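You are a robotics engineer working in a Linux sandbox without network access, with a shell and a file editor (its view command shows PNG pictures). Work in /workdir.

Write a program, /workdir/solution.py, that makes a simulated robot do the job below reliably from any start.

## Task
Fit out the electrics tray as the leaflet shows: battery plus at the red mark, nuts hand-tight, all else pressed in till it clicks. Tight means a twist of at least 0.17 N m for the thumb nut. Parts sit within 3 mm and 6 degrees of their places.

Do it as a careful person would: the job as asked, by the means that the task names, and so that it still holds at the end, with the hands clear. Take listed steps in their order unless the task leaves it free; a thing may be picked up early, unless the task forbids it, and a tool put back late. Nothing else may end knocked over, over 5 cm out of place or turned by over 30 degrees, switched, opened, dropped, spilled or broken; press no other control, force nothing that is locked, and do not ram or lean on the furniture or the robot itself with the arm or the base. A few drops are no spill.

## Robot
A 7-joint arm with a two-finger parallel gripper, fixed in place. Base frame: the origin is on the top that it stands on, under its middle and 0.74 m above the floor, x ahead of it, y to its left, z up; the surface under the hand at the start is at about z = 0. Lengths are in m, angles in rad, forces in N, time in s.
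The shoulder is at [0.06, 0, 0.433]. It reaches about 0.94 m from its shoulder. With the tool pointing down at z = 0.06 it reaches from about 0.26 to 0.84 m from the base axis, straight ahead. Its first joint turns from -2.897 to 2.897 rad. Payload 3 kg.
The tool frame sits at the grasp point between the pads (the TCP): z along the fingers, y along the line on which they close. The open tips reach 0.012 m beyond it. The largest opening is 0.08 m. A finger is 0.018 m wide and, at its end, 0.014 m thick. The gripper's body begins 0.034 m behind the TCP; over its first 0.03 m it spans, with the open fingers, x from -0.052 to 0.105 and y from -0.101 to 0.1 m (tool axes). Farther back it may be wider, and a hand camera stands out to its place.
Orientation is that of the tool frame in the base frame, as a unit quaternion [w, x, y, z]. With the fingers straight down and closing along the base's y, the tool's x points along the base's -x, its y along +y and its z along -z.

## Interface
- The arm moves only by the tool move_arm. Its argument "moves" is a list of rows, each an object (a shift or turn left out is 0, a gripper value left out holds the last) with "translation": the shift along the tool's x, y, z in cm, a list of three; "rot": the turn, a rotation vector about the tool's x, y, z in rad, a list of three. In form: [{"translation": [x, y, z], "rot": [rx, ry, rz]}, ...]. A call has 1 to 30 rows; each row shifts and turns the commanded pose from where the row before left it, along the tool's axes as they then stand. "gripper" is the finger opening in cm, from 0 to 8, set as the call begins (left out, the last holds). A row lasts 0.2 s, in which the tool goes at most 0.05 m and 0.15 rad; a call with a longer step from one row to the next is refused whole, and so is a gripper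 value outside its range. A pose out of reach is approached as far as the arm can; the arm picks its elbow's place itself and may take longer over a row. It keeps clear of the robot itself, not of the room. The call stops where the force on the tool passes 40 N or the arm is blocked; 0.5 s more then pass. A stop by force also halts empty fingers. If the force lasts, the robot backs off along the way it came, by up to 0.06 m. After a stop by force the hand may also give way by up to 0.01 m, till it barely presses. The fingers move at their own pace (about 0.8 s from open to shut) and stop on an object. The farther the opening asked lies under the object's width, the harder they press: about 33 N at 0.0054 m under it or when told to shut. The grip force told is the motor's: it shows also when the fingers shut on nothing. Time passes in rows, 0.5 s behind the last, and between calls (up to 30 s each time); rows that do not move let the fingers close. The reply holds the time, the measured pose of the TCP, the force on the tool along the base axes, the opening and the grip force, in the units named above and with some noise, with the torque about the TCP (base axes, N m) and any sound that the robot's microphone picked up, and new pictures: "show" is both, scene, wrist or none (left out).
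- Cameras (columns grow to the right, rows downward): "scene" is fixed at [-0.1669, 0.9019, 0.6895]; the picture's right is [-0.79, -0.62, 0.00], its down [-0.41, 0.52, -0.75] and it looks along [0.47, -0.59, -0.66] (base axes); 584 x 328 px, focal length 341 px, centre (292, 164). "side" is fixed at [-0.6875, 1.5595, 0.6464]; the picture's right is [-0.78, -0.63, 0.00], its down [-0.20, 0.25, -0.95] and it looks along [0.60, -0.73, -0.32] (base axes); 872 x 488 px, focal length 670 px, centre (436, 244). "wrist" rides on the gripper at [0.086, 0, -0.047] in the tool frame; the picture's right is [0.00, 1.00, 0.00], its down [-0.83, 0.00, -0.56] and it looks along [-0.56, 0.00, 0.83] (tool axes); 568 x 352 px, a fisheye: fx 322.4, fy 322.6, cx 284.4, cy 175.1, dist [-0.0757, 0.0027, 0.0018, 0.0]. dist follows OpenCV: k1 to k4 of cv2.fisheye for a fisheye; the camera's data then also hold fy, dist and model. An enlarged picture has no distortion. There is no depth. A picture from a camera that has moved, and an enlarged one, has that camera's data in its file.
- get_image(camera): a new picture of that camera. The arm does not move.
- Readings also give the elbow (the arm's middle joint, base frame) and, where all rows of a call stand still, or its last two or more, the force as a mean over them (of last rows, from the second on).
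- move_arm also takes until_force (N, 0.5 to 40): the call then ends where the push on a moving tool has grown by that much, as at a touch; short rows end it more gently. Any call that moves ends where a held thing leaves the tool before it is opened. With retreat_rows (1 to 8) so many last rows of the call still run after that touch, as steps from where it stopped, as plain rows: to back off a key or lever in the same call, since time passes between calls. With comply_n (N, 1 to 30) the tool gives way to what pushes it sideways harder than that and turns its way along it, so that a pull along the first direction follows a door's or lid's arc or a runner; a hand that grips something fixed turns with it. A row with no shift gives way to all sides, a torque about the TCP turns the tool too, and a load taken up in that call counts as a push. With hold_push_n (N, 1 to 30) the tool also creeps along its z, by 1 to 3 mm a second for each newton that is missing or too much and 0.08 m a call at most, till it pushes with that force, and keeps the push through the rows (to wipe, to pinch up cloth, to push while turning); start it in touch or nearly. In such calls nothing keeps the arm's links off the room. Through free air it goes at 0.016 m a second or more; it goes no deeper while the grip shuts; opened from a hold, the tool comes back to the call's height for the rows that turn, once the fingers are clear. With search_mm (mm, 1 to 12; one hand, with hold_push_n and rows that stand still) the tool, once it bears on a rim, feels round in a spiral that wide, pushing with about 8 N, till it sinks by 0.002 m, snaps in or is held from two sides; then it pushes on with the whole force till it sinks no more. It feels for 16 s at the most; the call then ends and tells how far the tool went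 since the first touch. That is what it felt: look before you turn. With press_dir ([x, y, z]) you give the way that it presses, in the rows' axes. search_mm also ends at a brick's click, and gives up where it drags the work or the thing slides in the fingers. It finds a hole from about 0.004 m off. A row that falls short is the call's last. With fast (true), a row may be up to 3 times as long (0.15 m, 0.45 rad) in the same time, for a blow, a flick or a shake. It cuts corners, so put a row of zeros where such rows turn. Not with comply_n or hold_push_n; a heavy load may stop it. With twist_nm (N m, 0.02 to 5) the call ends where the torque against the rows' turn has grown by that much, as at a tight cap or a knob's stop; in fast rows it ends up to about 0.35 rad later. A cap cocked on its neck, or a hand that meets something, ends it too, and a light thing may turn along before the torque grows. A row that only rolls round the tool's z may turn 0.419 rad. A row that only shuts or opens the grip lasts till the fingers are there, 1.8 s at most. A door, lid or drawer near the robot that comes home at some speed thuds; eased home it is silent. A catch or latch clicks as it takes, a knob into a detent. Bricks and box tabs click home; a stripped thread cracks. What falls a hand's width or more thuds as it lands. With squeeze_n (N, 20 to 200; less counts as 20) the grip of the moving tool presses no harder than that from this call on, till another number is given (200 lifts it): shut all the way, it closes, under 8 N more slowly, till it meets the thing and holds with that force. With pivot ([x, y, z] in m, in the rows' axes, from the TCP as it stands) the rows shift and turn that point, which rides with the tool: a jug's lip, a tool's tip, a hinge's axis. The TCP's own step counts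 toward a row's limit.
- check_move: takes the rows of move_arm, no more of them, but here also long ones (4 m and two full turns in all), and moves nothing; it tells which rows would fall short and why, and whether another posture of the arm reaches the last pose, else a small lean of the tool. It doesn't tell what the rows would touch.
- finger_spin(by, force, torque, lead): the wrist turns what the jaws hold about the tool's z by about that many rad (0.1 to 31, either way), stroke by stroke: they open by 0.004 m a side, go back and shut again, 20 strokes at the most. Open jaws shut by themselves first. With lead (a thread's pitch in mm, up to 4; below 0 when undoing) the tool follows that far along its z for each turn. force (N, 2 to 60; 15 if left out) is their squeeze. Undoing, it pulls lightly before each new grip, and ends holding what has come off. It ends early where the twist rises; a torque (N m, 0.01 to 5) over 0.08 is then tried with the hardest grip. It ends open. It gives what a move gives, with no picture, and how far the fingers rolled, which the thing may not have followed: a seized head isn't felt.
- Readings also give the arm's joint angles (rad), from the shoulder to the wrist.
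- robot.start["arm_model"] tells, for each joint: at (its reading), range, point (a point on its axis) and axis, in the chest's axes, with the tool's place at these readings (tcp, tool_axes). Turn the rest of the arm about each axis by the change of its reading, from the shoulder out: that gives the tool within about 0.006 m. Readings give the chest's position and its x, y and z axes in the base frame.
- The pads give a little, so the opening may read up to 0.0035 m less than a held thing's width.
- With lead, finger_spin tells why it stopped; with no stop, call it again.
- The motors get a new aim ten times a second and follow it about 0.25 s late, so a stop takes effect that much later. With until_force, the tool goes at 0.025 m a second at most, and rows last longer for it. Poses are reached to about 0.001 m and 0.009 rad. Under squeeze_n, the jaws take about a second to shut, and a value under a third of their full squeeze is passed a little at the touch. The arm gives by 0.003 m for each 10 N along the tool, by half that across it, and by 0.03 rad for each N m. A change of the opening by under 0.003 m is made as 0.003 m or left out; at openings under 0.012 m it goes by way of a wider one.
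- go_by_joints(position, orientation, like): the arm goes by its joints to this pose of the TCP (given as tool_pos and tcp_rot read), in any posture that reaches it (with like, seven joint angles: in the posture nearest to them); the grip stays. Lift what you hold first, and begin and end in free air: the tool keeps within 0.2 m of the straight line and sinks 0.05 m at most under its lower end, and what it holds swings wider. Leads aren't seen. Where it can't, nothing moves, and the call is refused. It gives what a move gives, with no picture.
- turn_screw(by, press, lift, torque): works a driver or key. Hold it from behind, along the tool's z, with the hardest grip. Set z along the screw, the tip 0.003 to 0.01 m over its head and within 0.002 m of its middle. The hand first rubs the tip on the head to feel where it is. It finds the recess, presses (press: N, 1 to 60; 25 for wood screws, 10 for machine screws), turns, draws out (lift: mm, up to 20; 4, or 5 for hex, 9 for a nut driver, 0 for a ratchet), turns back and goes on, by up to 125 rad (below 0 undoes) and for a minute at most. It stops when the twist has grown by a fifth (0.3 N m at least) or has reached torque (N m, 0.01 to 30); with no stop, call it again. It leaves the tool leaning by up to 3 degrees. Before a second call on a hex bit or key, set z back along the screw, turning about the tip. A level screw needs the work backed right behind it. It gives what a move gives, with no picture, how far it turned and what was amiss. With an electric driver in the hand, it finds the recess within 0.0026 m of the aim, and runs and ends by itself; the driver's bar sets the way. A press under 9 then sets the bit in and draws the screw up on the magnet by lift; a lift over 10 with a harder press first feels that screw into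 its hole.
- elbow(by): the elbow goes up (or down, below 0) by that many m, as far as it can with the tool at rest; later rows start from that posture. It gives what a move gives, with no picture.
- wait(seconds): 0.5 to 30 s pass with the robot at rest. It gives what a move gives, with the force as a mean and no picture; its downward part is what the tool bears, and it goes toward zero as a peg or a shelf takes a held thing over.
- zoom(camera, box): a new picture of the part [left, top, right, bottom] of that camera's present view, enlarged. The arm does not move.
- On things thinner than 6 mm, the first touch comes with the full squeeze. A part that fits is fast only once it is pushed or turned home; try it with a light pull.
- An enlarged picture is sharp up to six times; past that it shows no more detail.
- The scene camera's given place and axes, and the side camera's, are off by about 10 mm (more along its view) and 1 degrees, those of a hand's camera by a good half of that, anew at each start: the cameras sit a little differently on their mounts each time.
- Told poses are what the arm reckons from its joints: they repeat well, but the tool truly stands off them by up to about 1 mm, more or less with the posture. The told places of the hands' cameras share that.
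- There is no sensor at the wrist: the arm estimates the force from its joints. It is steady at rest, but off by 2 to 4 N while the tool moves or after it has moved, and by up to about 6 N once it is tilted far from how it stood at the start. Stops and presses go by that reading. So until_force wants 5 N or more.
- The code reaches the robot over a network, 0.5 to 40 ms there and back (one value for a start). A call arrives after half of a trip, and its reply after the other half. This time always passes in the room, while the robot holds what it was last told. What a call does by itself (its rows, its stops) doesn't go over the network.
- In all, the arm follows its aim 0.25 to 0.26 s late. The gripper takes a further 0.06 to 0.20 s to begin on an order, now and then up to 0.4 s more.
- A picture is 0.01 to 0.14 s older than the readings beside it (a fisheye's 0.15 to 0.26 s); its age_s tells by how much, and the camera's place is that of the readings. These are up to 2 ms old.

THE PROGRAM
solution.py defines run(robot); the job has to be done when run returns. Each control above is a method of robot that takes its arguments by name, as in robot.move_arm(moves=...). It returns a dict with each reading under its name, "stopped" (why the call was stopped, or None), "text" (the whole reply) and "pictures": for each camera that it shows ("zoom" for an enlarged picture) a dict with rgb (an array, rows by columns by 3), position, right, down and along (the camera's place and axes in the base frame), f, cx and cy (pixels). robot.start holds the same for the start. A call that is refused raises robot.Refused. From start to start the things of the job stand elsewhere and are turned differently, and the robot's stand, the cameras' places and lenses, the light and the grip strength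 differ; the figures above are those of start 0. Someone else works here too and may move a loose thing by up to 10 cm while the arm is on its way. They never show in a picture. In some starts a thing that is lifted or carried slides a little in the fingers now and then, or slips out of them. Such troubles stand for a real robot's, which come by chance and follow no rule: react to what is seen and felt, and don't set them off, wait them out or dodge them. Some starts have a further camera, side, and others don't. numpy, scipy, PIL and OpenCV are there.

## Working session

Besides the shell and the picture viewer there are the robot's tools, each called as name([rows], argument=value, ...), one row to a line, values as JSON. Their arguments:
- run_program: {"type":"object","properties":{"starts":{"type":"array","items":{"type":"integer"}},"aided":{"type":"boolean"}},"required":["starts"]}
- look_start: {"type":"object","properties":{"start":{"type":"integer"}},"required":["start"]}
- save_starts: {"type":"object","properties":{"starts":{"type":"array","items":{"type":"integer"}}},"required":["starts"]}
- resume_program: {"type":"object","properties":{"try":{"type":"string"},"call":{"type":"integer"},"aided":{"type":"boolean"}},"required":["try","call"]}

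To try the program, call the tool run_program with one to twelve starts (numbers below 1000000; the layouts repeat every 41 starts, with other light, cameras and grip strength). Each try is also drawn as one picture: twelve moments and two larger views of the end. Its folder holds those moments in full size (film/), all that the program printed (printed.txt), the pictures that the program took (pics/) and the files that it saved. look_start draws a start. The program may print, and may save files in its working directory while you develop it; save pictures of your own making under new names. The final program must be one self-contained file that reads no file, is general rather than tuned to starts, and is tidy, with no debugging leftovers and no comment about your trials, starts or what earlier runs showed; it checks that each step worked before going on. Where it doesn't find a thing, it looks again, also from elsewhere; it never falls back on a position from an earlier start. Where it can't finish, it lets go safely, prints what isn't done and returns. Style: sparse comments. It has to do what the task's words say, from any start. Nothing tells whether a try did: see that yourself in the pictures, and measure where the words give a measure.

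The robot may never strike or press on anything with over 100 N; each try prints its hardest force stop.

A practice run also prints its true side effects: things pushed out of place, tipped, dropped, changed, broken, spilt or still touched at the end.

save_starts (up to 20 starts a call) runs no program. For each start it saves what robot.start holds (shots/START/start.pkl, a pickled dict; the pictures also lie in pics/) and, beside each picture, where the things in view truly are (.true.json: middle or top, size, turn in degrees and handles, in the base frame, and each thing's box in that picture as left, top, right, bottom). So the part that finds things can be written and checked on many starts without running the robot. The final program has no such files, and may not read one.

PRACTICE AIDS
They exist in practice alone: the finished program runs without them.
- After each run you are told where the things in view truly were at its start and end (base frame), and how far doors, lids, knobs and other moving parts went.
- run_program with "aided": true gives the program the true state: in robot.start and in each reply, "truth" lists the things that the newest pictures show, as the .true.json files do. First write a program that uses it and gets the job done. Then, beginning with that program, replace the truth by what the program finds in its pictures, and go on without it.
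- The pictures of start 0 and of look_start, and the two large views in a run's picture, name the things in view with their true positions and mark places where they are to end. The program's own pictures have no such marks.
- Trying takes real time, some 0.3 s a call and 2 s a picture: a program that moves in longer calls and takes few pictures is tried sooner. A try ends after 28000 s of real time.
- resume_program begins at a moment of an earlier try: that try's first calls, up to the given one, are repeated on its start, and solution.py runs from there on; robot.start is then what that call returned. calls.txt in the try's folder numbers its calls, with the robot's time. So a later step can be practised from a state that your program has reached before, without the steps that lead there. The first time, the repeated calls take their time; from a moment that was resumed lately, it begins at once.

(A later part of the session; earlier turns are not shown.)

```bash
cd /workdir; cat src/60_planning.py; cat src/45_parts.py
```

```text
# ---------------------------------------------------------------- choosing grips

STEP = 3.0
HOVER = 30.0
FLOOR = Boxes.block(2000, 2000, (-40, 0))


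def pinches(kind, T, skewed):
    """Lines to close the fingers on: the line, the normal of the faces that it meets, and the skew between them."""
    R = T[:3, :3]
    normals = list(R.T)
    if kind.round:
        level = unit(np.cross(R[:, 2], UP)) if abs(R[2, 2]) < 0.999 else R[:, 0]
        normals = [R[:, 2]] + [spin(R[:, 2] * a) @ level for a in around(24)[:12]]
    if not skewed:
        return [(n, n, 0.0) for n in normals if abs(n[2]) < 0.4]
    lines = []
    for n in normals[:2] if kind in FUSES.values() or kind.round and abs(R[2, 2]) < 0.8 else normals:
        for turn, roll in grid(steps(0.6, 0.2), steps(0.22, 0.11)):
            line = (rot(2, np.arctan2(n[1], n[0]) + turn) @ rot(1, roll))[:, 0]
            skew = angle_between(line, n)
            swing = norm(np.cross(kind.corners - kind.centre, unit(np.cross(line, n)) @ R)).max()
            if 0.05 < skew < np.clip(14 / swing, 0.25, 0.8) and not (turn and kind.round and abs(R[2, 2]) > 0.8):
                lines.append((line, n, skew))
    return lines


class Grips:
    """Ways to pinch a part that lies at T: the tool's poses in the part's frame (G) and in the board's (P)."""
    PAD = grid(np.arange(-8.5, 9), [0], np.arange(-8.5, TIP))

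    def __init__(self, kind, T, obstacles, skewed):
        tilts = steps(0.7, 0.35) if skewed else steps(1.05, 0.0875 if kind.radius < 18 and not kind.round else 0.131)
        found = [self.on_line(kind, T, tilts, *pinch) for pinch in pinches(kind, T, skewed)]
        if skewed and kind in FUSES.values() and T[2, 2] < -0.5 and abs(T[2, 1]) < 0.4:
            found.append(self.on_line(BLADES, T, steps(0.7, 0.175), T[:3, 1], T[:3, 1], 0.06))
        found = [item for item in found if item] or [(np.zeros((0, 4, 4)), [], [], [])]
        self.G, self.width, self.cost, self.flush = (np.concatenate(column) for column in zip(*found))
        self.P, self.obstacles = T @ self.G, obstacles
        self.room, self.ways = np.full(len(self.G), np.nan), np.tile(UP, (len(self.G), 1))
        pinned = clearance(kind.boxes, shifted(T, np.outer((0, 6, 14, 24), UP)), obstacles).min(1)
        self.cost += 3 * (pinned[1:].min() < min(pinned[0], 0) - 1.5)

    def access(self, index):
        """The cost of getting the fingers into these grips, from above or else along their length."""
        new = np.unique(index[np.isnan(self.room[index])])
        self.room[new] = passage(self.P[new], self.width[new], UP, self.obstacles)
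        new = new[(self.room[new] > 1.5) & (self.P[new, 2, 2] > -0.95)]
        along = passage(self.P[new], self.width[new], -self.P[new, :3, 2], self.obstacles) + 0.7
        new, along = new[along < self.room[new]], along[along < self.room[new]]
        self.room[new], self.ways[new] = along, -self.P[new, :3, 2]
        return self.room[index]

    def on_line(self, kind, T, tilts, line, normal, skew):
        reach = kind.span(line @ T[:3, :3]) + line @ T[:3, 3]
        width = np.ptp(reach)
        if width > 68:
            return None
        middle = kind.middle(T)
        middle = middle + line * (reach.mean() - middle @ line)
        endwise = abs(normal @ T[:3, 2]) > 0.9
        first = T[:3, 0] if endwise else T[:3, 2]
        plane = np.array([first, np.cross(normal, first)])
        half = abs(plane @ T[:3, :3]) @ kind.core
        if endwise:
            half = np.minimum(half, np.maximum(abs(kind.corners[kind.corners[:, 2] < 0.1, :2]).max(0), 2.3))
        if kind.round:
            half = 0.8 * half if endwise else np.array([kind.core[2], 3])
        down = unit(line * line[2] - UP)
        side = np.cross(line, down)
        wide, tall = half @ abs(plane @ side), half @ abs(plane[:, 2])
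        low, top = kind.lowest(T), middle[2] + tall
        levels = np.linspace(max(low + 0.7, top - 24), top - 2.2, int(np.clip(2 * tall, 3, 9)))
        offsets = np.unique(np.r_[np.linspace(-1, 1, 7 if skew else 11) * (wide + 7), 0])
        tilt, offset, level = grid(tilts, offsets, levels).T
        z = np.outer(np.cos(tilt), down) + np.outer(np.sin(tilt), side)
        R = np.stack([np.cross(line, z), np.broadcast_to(line, z.shape), z], -1)
        drop = abs(R[:, 2]) @ (9, width / 2 + 15, TIP)
        p = np.outer(offset, side) + np.outer((level + drop - middle[2]) / down[2], down)
        pad = ((plane @ R) @ self.PAD.T + (p @ plane.T)[..., None]).astype(np.float32)
        touch = (abs(pad) < half[:, None]).all(1)
        area = touch.sum(1)
        lever = norm((pad * touch[:, None]).sum(2) / np.maximum(area, 1)[:, None] @ plane * (1, 1, 0.2))
        ample = min(2.4 * half.prod(), 260)
        cost = (0.45 * np.maximum(ample / np.maximum(area, 1), 1) + lever * (0.25 if kind is BATTERY else 0.04)
                + 0.5 * tilt ** 2 + 3 * abs(line[2]) + endwise * (2 if kind in FUSES.values() else 0.7)
                + (1.5 + 4 * skew) * (skew > 0) + 0.15 * np.maximum(low + 1.8 - level, 0))
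        G = inv(T) @ pose(middle + p, R)
        keep = area > max((0.16 if skew else 0.08) * ample, 7)
        if kind is BAR and width > 40:
            keep = (area > 14) & (clearance(fingers(width + 1, width + 12), G, kind.boxes).min(1) > 0.45) & (not skew)
        if kind is BLADES:
            keep &= carry(inv(G), FUSE_BOXES.corners()[:8])[..., 2].min(1) > TIP - 0.5
        G = G[keep]
        G = np.r_[G, G @ pose(R=rot(2, PI))]
        return G, np.full(len(G), round(width, 1)), np.tile(cost[keep], 2), np.full(len(G), not skew)


def tightness(gap):
    return np.where(gap > -0.8, 3 / np.clip(gap + 1, 0.2, 6) - 0.5, np.inf)


def passage(P, width, way, obstacles, ground=GROUND, length=HOVER, spare=1.0):
    """The cost of the hand's coming down to the poses P from the directions way, with its fingers just open."""
    cost, everything = np.zeros(len(P)), obstacles + ground
    way = np.broadcast_to(way, (len(P), 3))
    for w in np.unique(width):
        jaws = fingers(w, w + 2 * spare)
        tips, hand = Boxes(jaws.T[:2], jaws.h[:2]), jaws + HAND
        index = np.nonzero(np.broadcast_to(width, len(P)) == w)[0]
        gap = np.full(len(index), 5.0)
        stages = [(tips, 0, obstacles, 0), (tips, 0, ground, None), (HAND, 0, everything, 2), (jaws, 0, obstacles, 0)]
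        stages += [(jaws, far, everything, 0) for far in (4.5, 11, 20) if far < length]
        stages += [(hand, far, everything, 1) for far in np.arange(length, 8, -15)]
        for movers, far, things, margin in stages:
            if len(index):
                gaps = clearance(movers, shifted(P[index], way[index] * far), things, 5 + (margin or 0)).min(1)
                gap = np.where(gaps > 0.2, gap, -1) if margin is None else np.minimum(gap, gaps - margin)
                cost[index] = tightness(gap)
                index, gap = index[gap > -0.8], gap[gap > -0.8]
    return cost


def cheapest(costs, extras, limit=np.inf, budget=6000):
    """The index with the least cost once the extra costs, which are slow to reckon, are added; and that cost."""
    order = np.argsort(costs)[:budget]
    best = None
    for first in range(0, len(order), 300):
        index = order[first:first + 300]
        total = costs[index]
        for extra in extras[:-1]:
            index, total = index[total < limit], total[total < limit]
            total = total + extra(index) if len(index) else total
        for k in np.argsort(total):
            if total[k] >= limit:
                break
            cost = total[k] + extras[-1](index[k])
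            if cost < limit:
                best, limit = index[k], cost
        if costs[order[first]] >= limit:
            break
    return best, limit if best is not None else np.inf
# ---------------------------------------------------------------- the parts

def fuse_shape(shape):
    shape.box(4.55, 19.05, (6.8, 18.5))
    for y in (-4.7, 4.7):
        shape.box(1, 5.3, (-0.25, 6.8), 0, y, toned=False, weight=1.5)
    return shape


def relay_shape(shape):
    shape.box(30, 24, (11, 38), fillet=0.6)
    for x, y in grid((-8, 8), (-7, 7)):
        shape.box(6.3, 0.8, (0, 11), x, y, toned=False, weight=0.7)
    return shape.strokes((-9, 0, 38), (9, 0, 38), EYE[1], UP, 8, 45)


def flasher_shape(shape):
    shape.turned([(28.2, 11), (28.2, 40), (24.2, 42)])
    for x, y in grid((-5.3, 5.3), (-7, 7)):
        shape.box(6, 0.8, (0, 11), x, y, toned=False)
    return shape


def regulator_shape(shape):
    shape.box(22, 22, (0, 14), fillet=0.6).box(41.5, 41.5, (14, 26.6), toned=False, faces=False)
    for x in steps(20, 6.65):
        first, inner = len(shape.p), abs(x) < 19
        shape.box(2.1, 41.5, (26.6, 37.8), x, toned=False, weight=0.35 if inner else 0.8, faces=False)
        shape.kind[first:] = shape.MARK if inner else shape.CREASE
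    return shape


def ignition_shape(shape):
    return shape.box(51.8, 22.2, (14, 54), fillet=1.5).box(30, 14, (0, 14), toned=False, fillet=0.6)


def battery_shape(shape):
    shape.box(113, 38, (0, 85), fillet=1.5)
    for x in (-40, 40):
        shape.ring(16, 85.5, x, -9, weight=2).turned([(8, 85.5), (8, 93)], x, -9)
    shape.face(rot(2, around(6))[:, :, 0] * 6.2 + (-40, -9, 85.5), UP, 2000, False)
    return shape


def bar_shape(shape):
    shape.box(158, 14, (0, 4)).box(48, 14, (4, 12))
    for x, (z, facing) in itertools.product((-70, 70), ((0, -1), (4, 1))):
        shape.ring(7.5, z, x, 0, facing, weight=2)
    return shape


def nut_shape(shape):
    return shape.turned([(21, 0), (21, 3), (24.5, 3), (24.5, 15)]).ring(7, 15).ring(7, 0, facing=-1)


def cap_shape(shape):
    shape.circle(7.8, 10, 0, 0, (1, 0), (1, 0), shape.MARK, False)
    return shape.turned([(15.6, 0), (15.6, 13.7), (13.6, 15)]).ring(9, 0, facing=-1, weight=2)


def cover_shape(shape):
    return shape.box(132, 34, (0, 22.6))


def sphere_points(n):
    z, a = 1 - (2 * np.arange(n) + 1) / n, np.arange(n) * PI * (3 - np.sqrt(5))
    return rot(2, a) @ rot(1, np.arccos(z))


class Kind:
    """A sort of part. Its fold tells how many turns about its z axis look alike; 0 is round."""

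    def __init__(self, name, colour, build, boxes, fold=2, sides=(0, PI / 2), accent='grey'):
        self.name, self.colour, self.accent, self.boxes, self.fold = name, colour, accent, boxes, fold
        self.corners = boxes.corners()
        self.centre = boxes.T[0, :3, 3]
        self.core = boxes.h[0]
        self.round = len(boxes.h) >= 4
        if self.round:
            self.core = self.core[[0, 0, 2]]
            rings = boxes.T[::4, 2, 3, None] + np.outer(boxes.h[::4, 2], (-1, 1))
            self.corners = np.concatenate([rot(2, around(24))[:, :, 0] * r + UP * z
                                           for r, zs in zip(boxes.h[::4, 0], rings) for z in zs])
        self.top = self.centre[2] + self.core[2]
        self.flip = pose(2 * self.centre, rot(0, PI))
        self.radius = norm(self.corners - self.centre).max()
        self.slack = np.clip(self.radius / 8, 2, 4)
        girth = 0.8 * np.sort(boxes.h[0])[1]
        self.shape = build(Shape(np.clip(self.radius / 9, 2, 4), girth))
        self.rough = build(Shape(np.clip(self.radius / 3.2, 4, 12), girth))
        self.rests = np.array([EYE, rot(0, PI)] + [rot(0, PI / 2) @ rot(2, side) for side in sides])
        turns = around(4 * int(1.2 * self.radius / self.slack + 1))
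        self.rolls = turns[:len(turns) // fold if fold else 1]
        self.resting = np.concatenate([rot(2, self.rolls if i < 2 else turns) @ R for i, R in enumerate(self.rests)])
        self.heights = -self.lowest(self.placed(self.resting, np.zeros(3)))

    def leaning(self):
        rolls = around(24)[:24 // self.fold if self.fold else 1]
        return (sphere_points(150)[:, None] @ rot(2, rolls)).reshape(-1, 3, 3)

    def placed(self, R, middle):
        return pose(middle - R @ self.centre, R)

    def middle(self, T):
        return carry(T, [self.centre])[..., 0, :]

    def span(self, line):
        """The part's ends along a line in its frame; the bar is spanned lengthwise at its block."""
        reach = self.corners[:8 if self is BAR and abs(line[0]) > 0.9 else None] @ line
        return np.array([reach.min(), reach.max()])

    def lowest(self, T):
        return carry(T, self.corners)[..., 2].min(-1)


FUSE_BOXES = Boxes.block(5, 19, (7, 19)) + Boxes.block(1, 15, (0, 7))
FUSES = {amps: Kind('%d A fuse' % amps, colour, fuse_shape, FUSE_BOXES)
         for amps, colour in ((5, 'orange'), (10, 'red'), (15, 'blue'), (20, 'yellow'), (30, 'green'))}
BLADES = Kind('blades', 'grey', fuse_shape, Boxes.block(4.6, 14.7, (0, 7)))
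RELAY = Kind('relay', 'black', relay_shape, Boxes.block(30, 24, (11, 38)) + Boxes.block(23, 1, (0, 11), 0, -7)
             + Boxes.block(23, 1, (0, 11), 0, 7))
FLASHER = Kind('flasher', 'orange', flasher_shape, Boxes.drum(28, (11, 42)) + Boxes.drum(19, (0, 11)),
               sides=around(8)[:4])
REGULATOR = Kind('regulator', 'grey', regulator_shape, Boxes.block(42, 42, (14, 38)) + Boxes.block(22, 22, (0, 14)))
IGNITION = Kind('ignition unit', 'blue', ignition_shape, Boxes.block(52, 22, (14, 54)) + Boxes.block(30, 14, (0, 14)))
BATTERY = Kind('battery', 'grey', battery_shape, Boxes.block(113, 38, (0, 85)) + Boxes.block(8, 8, (85, 94), -40, -9)
               + Boxes.block(8, 8, (85, 94), 40, -9), 1, around(4), 'red')
BAR = Kind('bar', 'brass', bar_shape, Boxes.block(48, 14, (0, 12)) + Boxes.block(158, 14, (0, 4)), sides=[0])
NUT = Kind('thumb nut', 'brass', nut_shape, Boxes.drum(24.5, (3, 15)) + Boxes.drum(21, (0, 3)), 0, [0])
RED_CAP, BLACK_CAP = (Kind(name + ' cap', colour, cap_shape, Boxes.drum(16, (0, 15)), 0, [0])
                      for name, colour in (('red', 'red'), ('black', 'black')))
COVER = Kind('fuse cover', 'grey', cover_shape, Boxes.block(132, 34, (0, 23)), sides=[0])
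```

```bash
cd /workdir; cat src/62_planner.py
```

```text
class Seat:
    """A place that takes a part from above. The part is clear of it while its foot is over entry."""

    def __init__(self, kind, x, y, foot, entry):
        self.kind, self.T, self.entry = kind, pose((x, y, foot)), entry
        self.clicks = kind not in (BATTERY, BAR, NUT)
        self.part, self.clicked, self.tries, self.doubts = None, False, 0, 0

    def poses(self, G):
        """For each grip, the poses in which to let go of the part, and their costs."""
        ends = self.T @ pose(R=rot(2, around(24 if self.kind.round else self.kind.fold)))
        tilt = np.arccos(np.clip(-G[:, 2, 2], -1, 1))
        cost = np.where(tilt < 0.8, 4.5 * tilt + 3 * tilt ** 2, np.inf)
        if self.kind is NUT:
            cost = np.where(tilt < 0.1, cost + norm(G[:, :2, 3]), np.inf)
        return np.broadcast_to(ends, (len(G),) + ends.shape), np.outer(cost, np.ones(len(ends)))

    def miss(self, T):
        """How far a part at T is from sitting here: sideways, upwards and by turn."""
        d = T[:3, 3] - self.T[:3, 3]
        turns = [angle_between(T[:3, 2], UP)]
        if not self.kind.round:
            turns = [norm(spin_of(rot(2, yaw) @ T[:3, :3])) for yaw in around(self.kind.fold)]
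        return norm(d[:2]), d[2], min(turns)

    def takes(self, T):
        """Whether a part at T has entered far enough to be pressed home."""
        aside, _, turn = self.miss(T)
        return aside < 3.5 and T[2, 3] < self.entry - 1 and turn < (0.3 if self.clicks else 0.08)

    def has(self, T):
        aside, above, turn = self.miss(T)
        return aside < 2.5 and above < 2 and turn < 0.12


class Slot(Seat):
    """An empty holder, or a gap between sockets, that keeps a fuse upright while the hand takes a new grip."""

    def poses(self, G):
        yaw, lean, past = grid((0, PI), steps(0.2, 0.1), (0, 3.5)).T
        ends = pose(self.T[:3, 3] + 7 * UP, rot(2, yaw) @ rot(1, lean)) @ pose(-7 * UP)
        P = ends @ G[:, None]
        tips = P[..., 2, 3] + TIP * P[..., 2, 2] - abs(P[..., 2, :2]) @ (9, 24)
        lift = np.maximum(self.entry + 1.2 - past - tips, 0.8)
        tilt = np.arccos(np.clip(-P[..., 2, 2], -1, 1))
        cost = 0.12 * np.maximum(lift - 2, 0) ** 2 + 15 * lean ** 2 + tilt + 3 * (abs(G[:, None, 1, 1]) < 0.9)
        return shifted(ends, lift[..., None] * UP), np.where((lift < 7) & (tilt < 1.1), cost, np.inf)


class Lever(Seat):
    """Where the blades of a fuse get behind another that lies in a pocket."""

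    def __init__(self, kind, trapped):
        T, self.wall = max(levers(trapped.kind, trapped.T), key=lambda item: item[0])[1:]
        super().__init__(kind, 0, 0, 0, T[2, 3] + 15)
        self.T, self.trapped = T, trapped

    def poses(self, G):
        ends, cost = super().poses(G)
        return ends, np.where(abs(G[:, None, 0, 1]) > 0.9, cost, np.inf)

    def arc(self):
        """The way of the blades' tips as they tip the fuse up against the wall."""
        angles = np.linspace(0, 1.5, 8)
        return np.outer(self.wall - 17.5 * np.cos(angles), self.T[:3, 0]) + np.outer(17.5 * np.sin(angles), UP)


def levers(kind, lying):
    """The places behind a fuse that lies in a pocket: how good each is, its pose, and how far ahead the wall is."""
    if kind not in FUSES.values() or lying is None or abs(lying[2, 0]) < 0.6:
        return []
    middle, found = carry(lying, [9.5 * UP])[0], []
    for x, y, w, d, floor in POCKETS:
        centre, half = np.array([x, y, floor + 0.9]), np.array([w, d or w, 22]) / 2 - 3
        if (abs(middle - centre) < half).all():
            for R in rot(2, around(4) if d else np.arctan2(lying[1, 1], lying[0, 1]) + around(2)):
                wall, side = half @ abs(R[:, :2]) if d else (np.sqrt(half[0] ** 2 - 90), 10.5)
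                aside = np.clip((middle - centre) @ R[:, 1], 10.5 - side, side - 10.5)
                back = np.arange(2, 17, 0.25)
                T = pose(centre + aside * R[:, 1] - np.outer(back, R[:, 0]), R)
                gaps = clearance(FUSE_BOXES, T, NESTS + kind.boxes.at(lying)).min(1).clip(None, 1.8)
                i = gaps.argmax()
                hand = T[i] @ pose(26 * UP, tool(around(2) + PI / 2))
                blocked = clearance(HAND, hand, FITTINGS).min(1).max() < 2
                found.append((gaps[i] + 4 * abs(R[:, 0] @ lying[:3, 1]) - 3 * blocked, T[i], back[i] + wall))
    return found


class Part:
    """T is None while the part is lost or held. A sure part can be reached for without a closer look."""

    def __init__(self, kind):
        self.kind, self.T, self.G, self.seat = kind, None, None, None
        self.sure = False
        self.last = None
        self.moves = self.parks = self.setbacks = 0
        self.mirages = Boxes()

    @property
    def trapped(self):
        return bool(levers(self.kind, self.T))

    def remoteness(self, seat):
        if self.T is None:
            return np.inf
        return norm(self.T[:3, 3] - seat.T[:3, 3]) + 300 * self.setbacks - 900 * (self.moves > 0 or seat.takes(self.T))


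class Plan:
    """A pinch (the tool at P, coming from the direction way) and the pose that the part ends in; or a push."""

    def __init__(self, cost=np.inf, **details):
        self.cost, self.goal, self.push, self.path = cost, None, None, None
        self.__dict__.update(details)


def cheaper(*plans):
    return min(plans, key=lambda plan: plan.cost)


def rest_poses(kind, G):
    """For each grip, the ways to set the part on a floor, and how far each is from ready to be fitted.

    The last three ways are to let go of it just over the floor, so that it topples."""
    ups = np.r_[EYE, -EYE] * np.ones((len(G), 1, 1))
    fuse = kind in FUSES.values()
    left = np.tile((6, 9, 11, 6, 9, np.inf) if fuse else (4, 4, 0, 4, 4, 11.0), (len(G), 1))
    if kind.round:
        ups[:, 0] = unit(np.cross(G[:, :3, 1], UP) + 1e-6 * G[:, :3, 0] * (1, 1, 0))
        ups[:, 3] = -ups[:, 0]
        left[:, [1, 4]] = np.inf
    axis = np.cross(ups, UP) + 1e-9 * EYE[0]
    R = spin((unit(axis) * angle_between(ups, UP)[..., None]).reshape(-1, 3)).reshape(len(G), -1, 3, 3)
    T = pose(R=np.concatenate([R, tool(0, steps(0.6, 0.6)) @ inv(G)[:, None, :3, :3]], 1))
    T = shifted(T, -kind.middle(T) * (1, 1, 0) - kind.lowest(T)[..., None] * UP)
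    P = T[:, 6:] @ G[:, None]
    fall = np.maximum(abs(P[..., 2, :3]) @ (9, 0, TIP) + 0.6 - P[..., 2, 3], 0)
    T[:, 6:, 2, 3] += fall
    return T, np.c_[left, np.where(abs(T[:, 6:, 2, 0]) > 0.55, 8 + 0.2 * fall, 14) if fuse else 12 + 0.1 * fall]


def fingertips(point):
    """Poses and openings in which the end of one finger, or of both, bears on a point; and how unsure each is."""
    spots = [(0, x, y, 0) for x in (0, 6, -6, 11, -11) for y in (0, 4, -4, 10, -10, 16, -16)]
    spots += [(tilt, x, y, 0) for tilt in steps(0.9, 0.3) if tilt for x in steps(4.5, 4.5) for y in steps(10, 2.5)]
    spots += [(0, x, side * y, 28) for x in steps(4, 4) for y in (18, 21, 24) for side in (-1, 1)]
    yaw, tilt, x, y, width = np.array([(yaw, *spot) for yaw in around(24) for spot in spots]).T
    R = tool(yaw, tilt)
    contact = np.c_[x - 9 * np.sign(R[:, 2, 0].round(3)), y, np.full(len(x), TIP)]
    cost = abs(tilt) + (x / np.where(tilt, 4, 10)) ** 2 + np.where(width, 0.8 + (abs(y) - 21) ** 2 / 40, (y / 15) ** 2)
    return pose(point - (R @ contact[..., None])[..., 0], R), width, cost


class Slides:
    """The shifts and turns along the floor that a fingertip can give a part, as cells of a lattice, and their costs."""

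    def __init__(self, part, obstacles, strain):
        kind, T = part.kind, part.T
        middle, corners = kind.middle(T), carry(T, kind.corners)
        self.part, self.strain = part, strain
        self.lay_out(middle, 1.68 * (kind.radius < 18))
        self.ends = self.motions @ T
        gaps = clearance(kind.boxes, shifted(self.ends, 1.5 * UP), obstacles + GROUND, 1).min(1)
        self.rough = np.maximum(1 - gaps + min(gaps[self.start], 0), 0)
        self.rough[(self.rough > 2) | (ground_level(kind.middle(self.ends)) < ground_level(middle))] = np.inf
        self.cells = np.nonzero(self.spread(self.rough, [self.start], [0])[0] < np.inf)[0]
        flat = level_with(kind, T)[1] < 0.12
        tall = np.ptp(corners[:, 2]) > np.delete(np.ptp(kind.corners, axis=0), abs(T[2, :3]).argmax()).min()
        self.try_fingertips(np.r_[middle[:2], corners[:, 2].max()] if flat else corners[corners[:, 2].argmax()], obstacles)
        self.costs += STEP + 1 + 3 * (tall or not flat)

    def lay_out(self, middle, turn):
        line = np.cumsum((2, 2, 2, 3, 3, 3, 4, 4, 5, 5, 6, 6, 7, 7, 8, 8, 8, 8))
        line = np.r_[-line[::-1], 0, line]
        cells = grid(line, line, steps(turn, 0.28))
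        i = np.arange(len(cells)).reshape(len(line), len(line), -1)
        pairs = ((i[:-1], i[1:]), (i[:, :-1], i[:, 1:]), (i[..., :-1], i[..., 1:]),
                 (i[:-1, :-1], i[1:, 1:]), (i[1:, :-1], i[:-1, 1:]))
        self.a, self.b = (np.concatenate([side.ravel() for side in sides]) for sides in zip(*pairs))
        self.effort = norm((cells[self.a] - cells[self.b]) / (80, 80, 3))
        self.motions = pose(middle + cells * (1, 1, 0), rot(2, cells[:, 2])) @ pose(-middle)
        self.start = len(cells) // 2

    def spread(self, rough, sources, costs):
        """The least cost of getting from a source to each cell, and the cell before it on that way."""
        count = len(rough)
        effort = np.r_[self.effort * (1 + rough[self.a] + rough[self.b]), np.add(costs, 1e-6)]
        a, b, keep = np.r_[self.a, sources], np.r_[self.b, [count] * len(sources)], effort < np.inf
        least, before = dijkstra(csr_matrix((effort[keep], (a[keep], b[keep])), (count + 1,) * 2), False, count, True)
        return least[:-1], before

    def try_fingertips(self, point, obstacles):
        P, width, unsure = fingertips(point)
        ways = np.where(P[:, 2, 2, None] > -0.9, -P[:, :3, 2], UP)
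        unsure = unsure + passage(P, width, ways, obstacles, spare=0)
        self.costs, self.choice, self.tips = np.full(len(self.ends), np.inf), np.zeros(len(self.ends), int), []
        for _ in range(8):
            i, cost = cheapest(unsure, [lambda i: self.strain(P[i], ways[i])], 14)
            if i is None or (len(self.tips) > 1 and (self.costs[self.cells] < cost + 3).mean() > 0.5):
                break
            tight = np.full(len(self.ends), np.inf)
            tight[self.cells] = passage(self.motions[self.cells] @ P[i], width[i], UP, obstacles, length=0, spare=0)
            costs, before = self.spread(tight + self.rough, [self.start], [cost])
            self.choice[costs < self.costs], self.costs = len(self.tips), np.minimum(self.costs, costs)
            self.tips.append((P[i], ways[i], width[i], before))
            unsure[(abs(P - P[i])[:, :3] < (0.3, 0.3, 0.25, 5)).all((1, 2))] = np.inf
            unsure += 0.6 * (abs(P[:, :3, 1] @ P[i, :3, 1]) > 0.97)

    def some(self, count, limit=np.inf):
        """An even sample of the cells, of those under a cost if one is given."""
        return np.random.default_rng(0).permutation(self.cells[self.costs[self.cells] <= limit])[:count]

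    def plan(self, cell):
        (P, way, width, before), cells = self.tips[self.choice[cell]], [cell]
        while cells[0] != self.start:
            cells.insert(0, before[cells[0]])
        path = self.motions[cells] @ P
        return Plan(self.costs[cell] + max(self.strain(path[-1]) - 1, 0), part=self.part, P=P, way=way, width=width, path=path)


class Planner(Station):
    """Works out the next step for a part. Its goal is the seat, a slot, or a floor (None)."""

    def __init__(self, robot):
        super().__init__(robot)
        self.parts = []
        self.strains, self.slots = {}, {}
        self.failed = np.zeros((0, 4, 4))

    def boxes(self, *without):
        return sum([p.kind.boxes.at(p.T) for p in self.parts if p.T is not None and p not in without], Boxes())

    def obstacles(self):
        return self.fixed + self.loose + self.boxes()

    def around(self, *without):
        return self.furniture + self.boxes(*without)

    def shun(self, P):
        self.failed = np.r_[self.failed, P[None]]

    def strain(self, P, way=UP):
        """The cost of a pose of the tool: for the arm's posture, and for being like one that has failed."""
        key = (*np.round(P[:3, 3] / 20), *np.round(P[:3, 1:3].ravel() * 14), *np.round(way * 3))
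        if key not in self.strains:
            self.strains[key] = self.posture(P, [shifted(P, way * HOVER)], self.fixed)[1]
        unlike = (self.failed - P)[:, :3] / (0.5, 0.5, 0.5, 8)
        return self.strains[key] + 4 * np.exp(-(unlike ** 2).sum((1, 2))).sum()

    def good_slots(self, part, seat):
        """The best free slots for a fuse, each with the cost of going on from there to the seat."""
        if (part, seat) not in self.slots:
            found, tilts = [], np.tile(steps(0.6, 0.6), 2)
            for slot in (Slot(part.kind, *place) for place in SLOTS):
                if self.boxes().distance(slot.T[:3, 3] + 10 * UP).min(initial=99) > 6:
                    P = pose(slot.T[:3, 3] + 25 * UP, tool(around(2).repeat(3), tilts))
                    entering = min(passage(P, 19, UP, self.around(part)) + [self.strain(T) for T in P] + 4 * (tilts == 0))
                    onward = self.pinch(part, slot.T, seat, limit=12, goals=[seat]).cost if entering < 9 else np.inf
                    loose = slot.T[2, 3] == PLATE_TOP
                    onward += 2.5 * (loose and isinstance(seat, Lever)) * (1 + 3 * part.parks)
                    found.append((entering + onward + 0.7 * loose, slot, onward))
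            found.sort(key=lambda item: item[0])
            found = [(slot, onward) for cost, slot, onward in found if cost < np.inf]
            self.slots[part, seat] = found[:3] + [item for item in found[3:] if item[0].entry != found[0][0].entry][:1]
        return self.slots[part, seat]

    def goals(self, part, seat):
        """The goals that lead towards the seat, and what is left to do after each."""
        slots = self.good_slots(part, seat) if seat and part.kind in FUSES.values() else []
        least = min([onward for _, onward in slots], default=0)
        slots = {slot: STEP + onward - least + part.parks for slot, onward in slots}
        return {**({seat: 3 - max(least, 3)} if seat else {}), **slots, None: 0}

    def goal_costs(self, part, goal, G, without=()):
        """The part's end poses for each grip; their first costs; and the slower costs of room and of the arm's strain."""
        if goal:
            obstacles, length = self.around(part, *without), goal.entry + 12 - goal.T[2, 3]
            return (*goal.poses(G), lambda P, width: passage(P, width, UP, obstacles, length=length), self.strain)
        ends, left = rest_poses(part.kind, G)
        tilt = np.arccos(np.clip(-(ends[..., 2, :3] * G[:, None, :3, 2]).sum(-1), -1, 1))
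        prior = np.where(tilt < 1.06, STEP + left + np.minimum(left, STEP) * 0.5 * part.moves + 0.4 * tilt ** 2, np.inf)
        return ends, prior, lambda P, width: passage(shifted(P, UP * 0.4), width, UP, Boxes(), FLOOR, 0), lambda P: 0.3

    def choose(self, part, grips, goal, left, limit, without):
        """The best pairing of a grip with one of the part's poses at the goal."""
        ends, prior, room, strain = self.goal_costs(part, goal, grips.G, without)
        count = prior.shape[1]

        def tools(index):
            i, j = np.divmod(index, count)
            return ends[i, j] @ grips.G[i], grips.width[i]

        extras = [lambda index: grips.access(index // count), lambda index: room(*tools(index)),
                  lambda index: self.strain(grips.P[index // count], grips.ways[index // count]) + strain(tools(index)[0])]
        best, cost = cheapest((prior + left + grips.cost[:, None]).ravel(), extras, limit)
        if best is None:
            return Plan()
        i, j = divmod(best, count)
        return Plan(cost, part=part, P=grips.P[i], G=grips.G[i], width=grips.width[i], way=grips.ways[i],
                    flush=grips.flush[i], end=ends[i, j], goal=goal)

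    def pinch(self, part, T, seat, without=(), limit=25.0, skew=True, goals=None):
        """The best way to take the part from T towards the seat, or out of the way if there is no seat."""
        goals = dict.fromkeys(goals, 0) if goals else self.goals(part, seat)
        rebate = STEP + 1 if part.kind in FUSES.values() and T[2, 2] < 0.6 else 0
        best, limit = Plan(), limit + rebate
        for skewed in (False, True)[:1 + skew]:
            if best.cost < STEP + 5 + rebate:
                break
            grips = Grips(part.kind, T, self.around(part, *without), skewed)
            for goal, left in goals.items():
                if len(grips.G) and (not skewed or not goal or goal.kind is COVER):
                    most = min(limit, best.cost, 12 + rebate if goal else np.inf)
                    best = cheaper(best, self.choose(part, grips, goal, left, most, without))
        best.cost -= rebate
        return best

    def ending(self, part, width, seat):
        """Where to take the part that is held."""
        best = Plan()
        for goal, left in self.goals(part, seat).items():
            ends, prior, room, strain = self.goal_costs(part, goal, part.G[None])
            P = ends[0] @ part.G
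            prior = prior[0] + left + (0.1 * norm(P[:, :3, 0] - self.arm.T[:3, 0]) if goal else STEP)
            i, cost = cheapest(prior, [lambda i: room(P[i], width), lambda i: strain(P[i])], best.cost)
            if i is not None:
                best = Plan(cost, end=ends[0, i], goal=goal)
        return best

    def free_spots(self, part, end, start, seat):
        """Places on a floor with room for the part, apart from each other, and their costs."""
        spots = floor_of((-440, 460, -260, 200), 20).reshape(-1, 3)
        size = norm(carry(end, part.kind.corners)[:, :2]).max()
        edge = rot(2, around(8))[:, :, 0] * (size + 10)
        flat = (ground_level(spots[:, None] + edge) == spots[:, 2:]).all(1)
        room = self.around(part).distance(spots + UP * 8).min(1) - size
        reach = norm(spots[:, :2] - self.arm.base[:2, 3])
        way = norm(spots - start) + (norm(spots - seat.T[:3, 3]) if seat else 0)
        cost = 20 / np.clip(room, 1, 70) + ((reach - 510) / 150) ** 2 + way / 500 + 0.5 * (spots[:, 2] == PLATE_TOP)
        cost[~flat | (room < 12)] = np.inf
        if not seat:
            cost += 3 * (spots[:, 2] == PLATE_TOP) + 3 * (norm(spots - start) < 110)
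        found = []
        while len(found) < 14 and cost.min() < np.inf:
            found.append((spots[cost.argmin()], cost.min()))
            cost[norm(spots - found[-1][0]) < 55] = np.inf
        return found

    def free_spot(self, part, end, width, start, seat):
        """Where to set down the part, which end gives on a floor, so that the next step is easy."""
        end = shifted(end, -UP * clearance(fingers(width, width + 6) + HAND, end @ part.G, FLOOR, 0).min())
        spots = self.free_spots(part, end, start, seat)
        T = np.reshape([pose(spot, rot(2, around(16))) @ end for spot, _ in spots], (-1, 4, 4))
        cost = np.repeat([c for _, c in spots], 16) + passage(shifted(T @ part.G, UP * 0.4), width, UP, self.around(part), spare=3)
        cost += [self.strain(P) if c < np.inf else 0 for P, c in zip(T @ part.G, cost)]
        if not np.isfinite(cost).any():
            raise Trouble('there is no free spot for the ' + part.kind.name)
        best, least = T[cost.argmin()], np.inf
        for looked in range(16 if seat else 0):
            i = cost.argmin()
            if cost[i] + max(1.5, 0.7 * looked) >= least or cost[i] == np.inf:
                break
            total = cost[i] + self.pinch(part, T[i], seat, limit=min(least - cost[i], 25), skew=False).cost
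            best, least = (T[i], total) if total < least else (best, least)
            cost[i] = np.inf
            cost += 0.5 * (abs(T - T[i])[:, :3, :3].max((1, 2)) < 0.5) + 0.2 * (norm(T[:, :3, 3] - T[i, :3, 3]) < 40)
        return best

    def shove(self, part, seat, without=(), limit=25.0):
        """The best push with shut fingers that brings the part to where it can be pinched."""
        kind, T = part.kind, part.T
        obstacles, corners = self.around(part, *without), carry(T, kind.corners)
        low, middle = corners[:, 2].min(), kind.middle(T)
        level = T[:3, abs(T[2, :3]).argmin()]
        heights = np.unique(np.minimum((1, 6, 11, 17), np.ptp(corners[:, 2]) - 3.5))
        best = Plan(limit)
        for heading in np.arctan2(level[1], level[0]) + around(4 if kind.radius > 40 else 8):
            d = rot(2, heading)[:, 0]
            far = np.arange(0, 100, 2.0)
            gaps = clearance(kind.boxes, shifted(T, np.outer(far, d) + UP), obstacles + GROUND).min(1)
            free = (gaps > min(gaps[0], 0.9) - 0.5) & (ground_level(middle + np.outer(far + 12, d)) >= low - 2)
            longest = far[np.cumprod(free).sum() - 1]
            yaw, tilt, height = grid(around(4), steps(0.98, 0.07), heights).T
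            R = tool(heading + yaw, tilt)
            P = pose(middle * (1, 1, 0) + np.outer(low + height + abs(R[:, 2]) @ (9, 14, TIP), UP), R)
            P = shifted(P, -R[:, :, 2] * (1, 1, 0) * TIP - d * (middle @ d - (corners @ d).min() + 40))
            for _ in range(5):
                P = shifted(P, np.outer(clearance(fingers(0, 0), P, kind.boxes.at(T), 40).min(1) - 2.5, d))
            ways = np.where(abs(tilt[:, None]) > 0.1, -R[:, :, 2], UP)
            ease, tight = STEP + 2 + 2 * abs(tilt) + 0.05 * height, passage(P, 0, ways, obstacles, spare=0)
            done = 0
            for length in sorted({min(v, longest) for v in (12, 22, 34, 48, 66, 90)} - {0, 2, 4}):
                for part_way in np.arange(length + 2.5, done, -8):
                    k = ease + tight < best.cost
                    tight[k] = np.maximum(tight[k], passage(shifted(P[k], d * part_way), 0, UP, obstacles, length=0, spare=0))
                done = length
                i, total = cheapest(ease + tight, [lambda i: self.strain(P[i], ways[i])], best.cost - 1)
                if i is None:
                    break
                total += length / 40
                total += self.pinch(part, shifted(T, d * length), seat, without, best.cost - total).cost
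                if total < best.cost:
                    best = Plan(total, part=part, P=P[i], way=ways[i], push=d * (length + 2.5))
        return best if best.cost < limit else Plan()

    def cramp(self, part, poses, obstacles):
        """A rough measure of how hard it is to pinch the part at each of the poses."""
        grips, middles = Grips(part.kind, part.T, Boxes(), False), part.kind.middle(poses)
        costs = grips.cost + grips.access(np.arange(len(grips.G)))
        order = np.argsort(costs)
        order = order[np.sort(np.unique(np.round(3 * grips.G[order, :3, 1:3]), axis=0, return_index=True)[1])]
        least = np.full(len(poses), 16.0)
        for i in order[:48]:
            k = np.nonzero(least > costs[i] + 0.5)[0]
            P = poses[k] @ grips.G[i]
            least[k] = np.minimum(least[k], grips.cost[i] + passage(P, grips.width[i], -P[:, :3, 2], obstacles))
        reach = norm(middles[:, :2] - self.arm.base[:2, 3])
        return (least + 60 / np.clip(obstacles.distance(middles).min(1) - part.kind.core.min(), 12, 70)
                + 400 / np.clip(self.scenery.distance(middles + 50 * UP).min(1), 10, 150)
                + np.maximum(abs(reach - 520) - 180, 0) / 20)

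    def drag(self, part, seat, without=(), limit=25.0):
        """The best slide to where the part can be pinched, or at least towards such a place."""
        obstacles, best = self.around(part, *without), Plan(limit)
        slides = Slides(part, obstacles, self.strain)
        if slides.costs.min() < limit:
            cells = np.unique(np.r_[slides.some(900), slides.some(600, limit), slides.start])
            left = 8 * slides.spread(slides.rough / 4, cells, self.cramp(part, slides.ends[cells], obstacles) / 8)[0]
            rank = 0.6 * slides.costs + left
            rank[slides.start] = np.inf
            for _ in range(4):
                k = rank.argmin()
                move = slides.plan(k) if rank[k] < np.inf else Plan()
                if move.cost < best.cost:
                    onward = self.pinch(part, slides.ends[k], seat, without, min(best.cost - move.cost, 15), skew=False).cost
                    move.cost += min(onward, 17 + rank[k] / 10 if left[k] < left[slides.start] - 0.3 else np.inf)
                    best = cheaper(best, move)
                rank[(abs(slides.ends - slides.ends[k])[:, :3] < (0.5, 0.5, 0.5, 15)).all((1, 2))] = np.inf
        return best if best.cost < limit else Plan()

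    def make_way(self, part):
        """A slide that leaves more room for a lever behind a fuse in a pocket, if it needs that."""
        def merit(T):
            return max((found[0] for found in levers(part.kind, T)), default=-np.inf)

        if merit(part.T) > 4.9:
            return None
        slides = Slides(part, self.around(part), self.strain)
        cells = slides.some(400, 20)
        gains = np.array([merit(T) for T in slides.ends[cells]]) - merit(part.T)
        if gains.max(initial=0) < 0.5:
            return None
        return slides.plan(cells[np.where(gains > 0.5, slides.costs[cells] - 4 * gains, np.inf).argmin()])

    def next_step(self, part, seat, depth=0):
        """What to do next to get the part to the seat or out of the way: this may be to move another part."""
        best = self.pinch(part, part.T, seat)
        if best.cost < 10 + 2 * part.moves:
            return best
        if depth < 2:
            best = cheaper(best, self.drag(part, seat, limit=min(best.cost, 38)))
        if depth == 0 and best.cost > 16:
            best = cheaper(best, self.shove(part, seat, limit=min(best.cost, 25)))
        sites = [part.kind.middle(part.T)] + ([seat.T[:3, 3]] if seat else [])
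        near = [(p.kind.boxes.at(p.T).distance(np.array(sites)).min(), p) for p in self.parts
                if p is not part and p.T is not None and not p.seat]
        near = [p for gap, p in sorted(near, key=lambda item: item[0]) if gap < 130][:5]
        for without in [[p] for p in near] + [near[:n] for n in range(2, len(near) + 1)]:
            limit = min(best.cost, 40) - (STEP + 2) * len(without)
            if depth > 1 or limit < 2 or (len(without) > 1 and best.cost < 20):
                break
            freed = self.pinch(part, part.T, seat, without, limit)
            if depth == 0 and min(best.cost, freed.cost) > 20 and (len(without) == len(near) or without[0] in near[:2]):
                freed = self.shove(part, seat, without, limit)
            if freed.cost < np.inf:
                plan = self.next_step(without[0], None, depth + 1)
                plan.cost += freed.cost + (STEP + 2) * (len(without) - 1) - 2
                best = cheaper(best, plan)
        return best

    def clearing(self, part):
        """The last resort: to take away the nearest thing, even one that is plugged in."""
        plugs = FUSES.values() if part.kind in FUSES.values() else (RELAY, FLASHER, REGULATOR, IGNITION)
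        gaps = {p: p.kind.boxes.at(p.T).distance(carry(part.T, part.kind.corners)).min() for p in self.parts
                if p is not part and p.T is not None and (not p.seat or p.kind in plugs)}
        for other in sorted(gaps, key=gaps.get):
            plan = self.pinch(other, other.T, None) if gaps[other] < 70 else Plan()
            if plan.cost < np.inf:
                return plan
        return Plan()


SLOTS = ([(x + 10, y, PLATE_TOP, top) for x, y, _, _, top in FUSE_SOCKETS[:-1]]
         + [(x, y, BOARD_TOP, top) for x, y, _, _, top in HOLDERS[:6]])


def leaflet():
    """The seats, step by step."""
    def plugs(kinds, sockets):
        return [Seat(kind, x, y, PLATE_TOP, top) for kind, (x, y, *_, top) in zip(kinds, sockets)]

    return [plugs([FUSES[amps] for amps in (5, 10, 15, 10, 20, 30)], FUSE_SOCKETS)[::-1],
            [Seat(COVER, -58, -48, PLATE_TOP, 44)],
            plugs((RELAY, RELAY, FLASHER), SOCKETS[6:8] + [ROUND_SOCKET]),
            plugs((REGULATOR, IGNITION), SOCKETS[8:]),
            [Seat(BATTERY, -45, 58, PLATE_TOP, 49)],
            [Seat(BAR, -45, 67, 110, STUD_TOP)],
            [Seat(NUT, x, y, 120, STUD_TOP) for x, y in STUDS],
            [Seat(RED_CAP, -85, 49, 111, 119), Seat(BLACK_CAP, -5, 49, 111, 119)]]
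```

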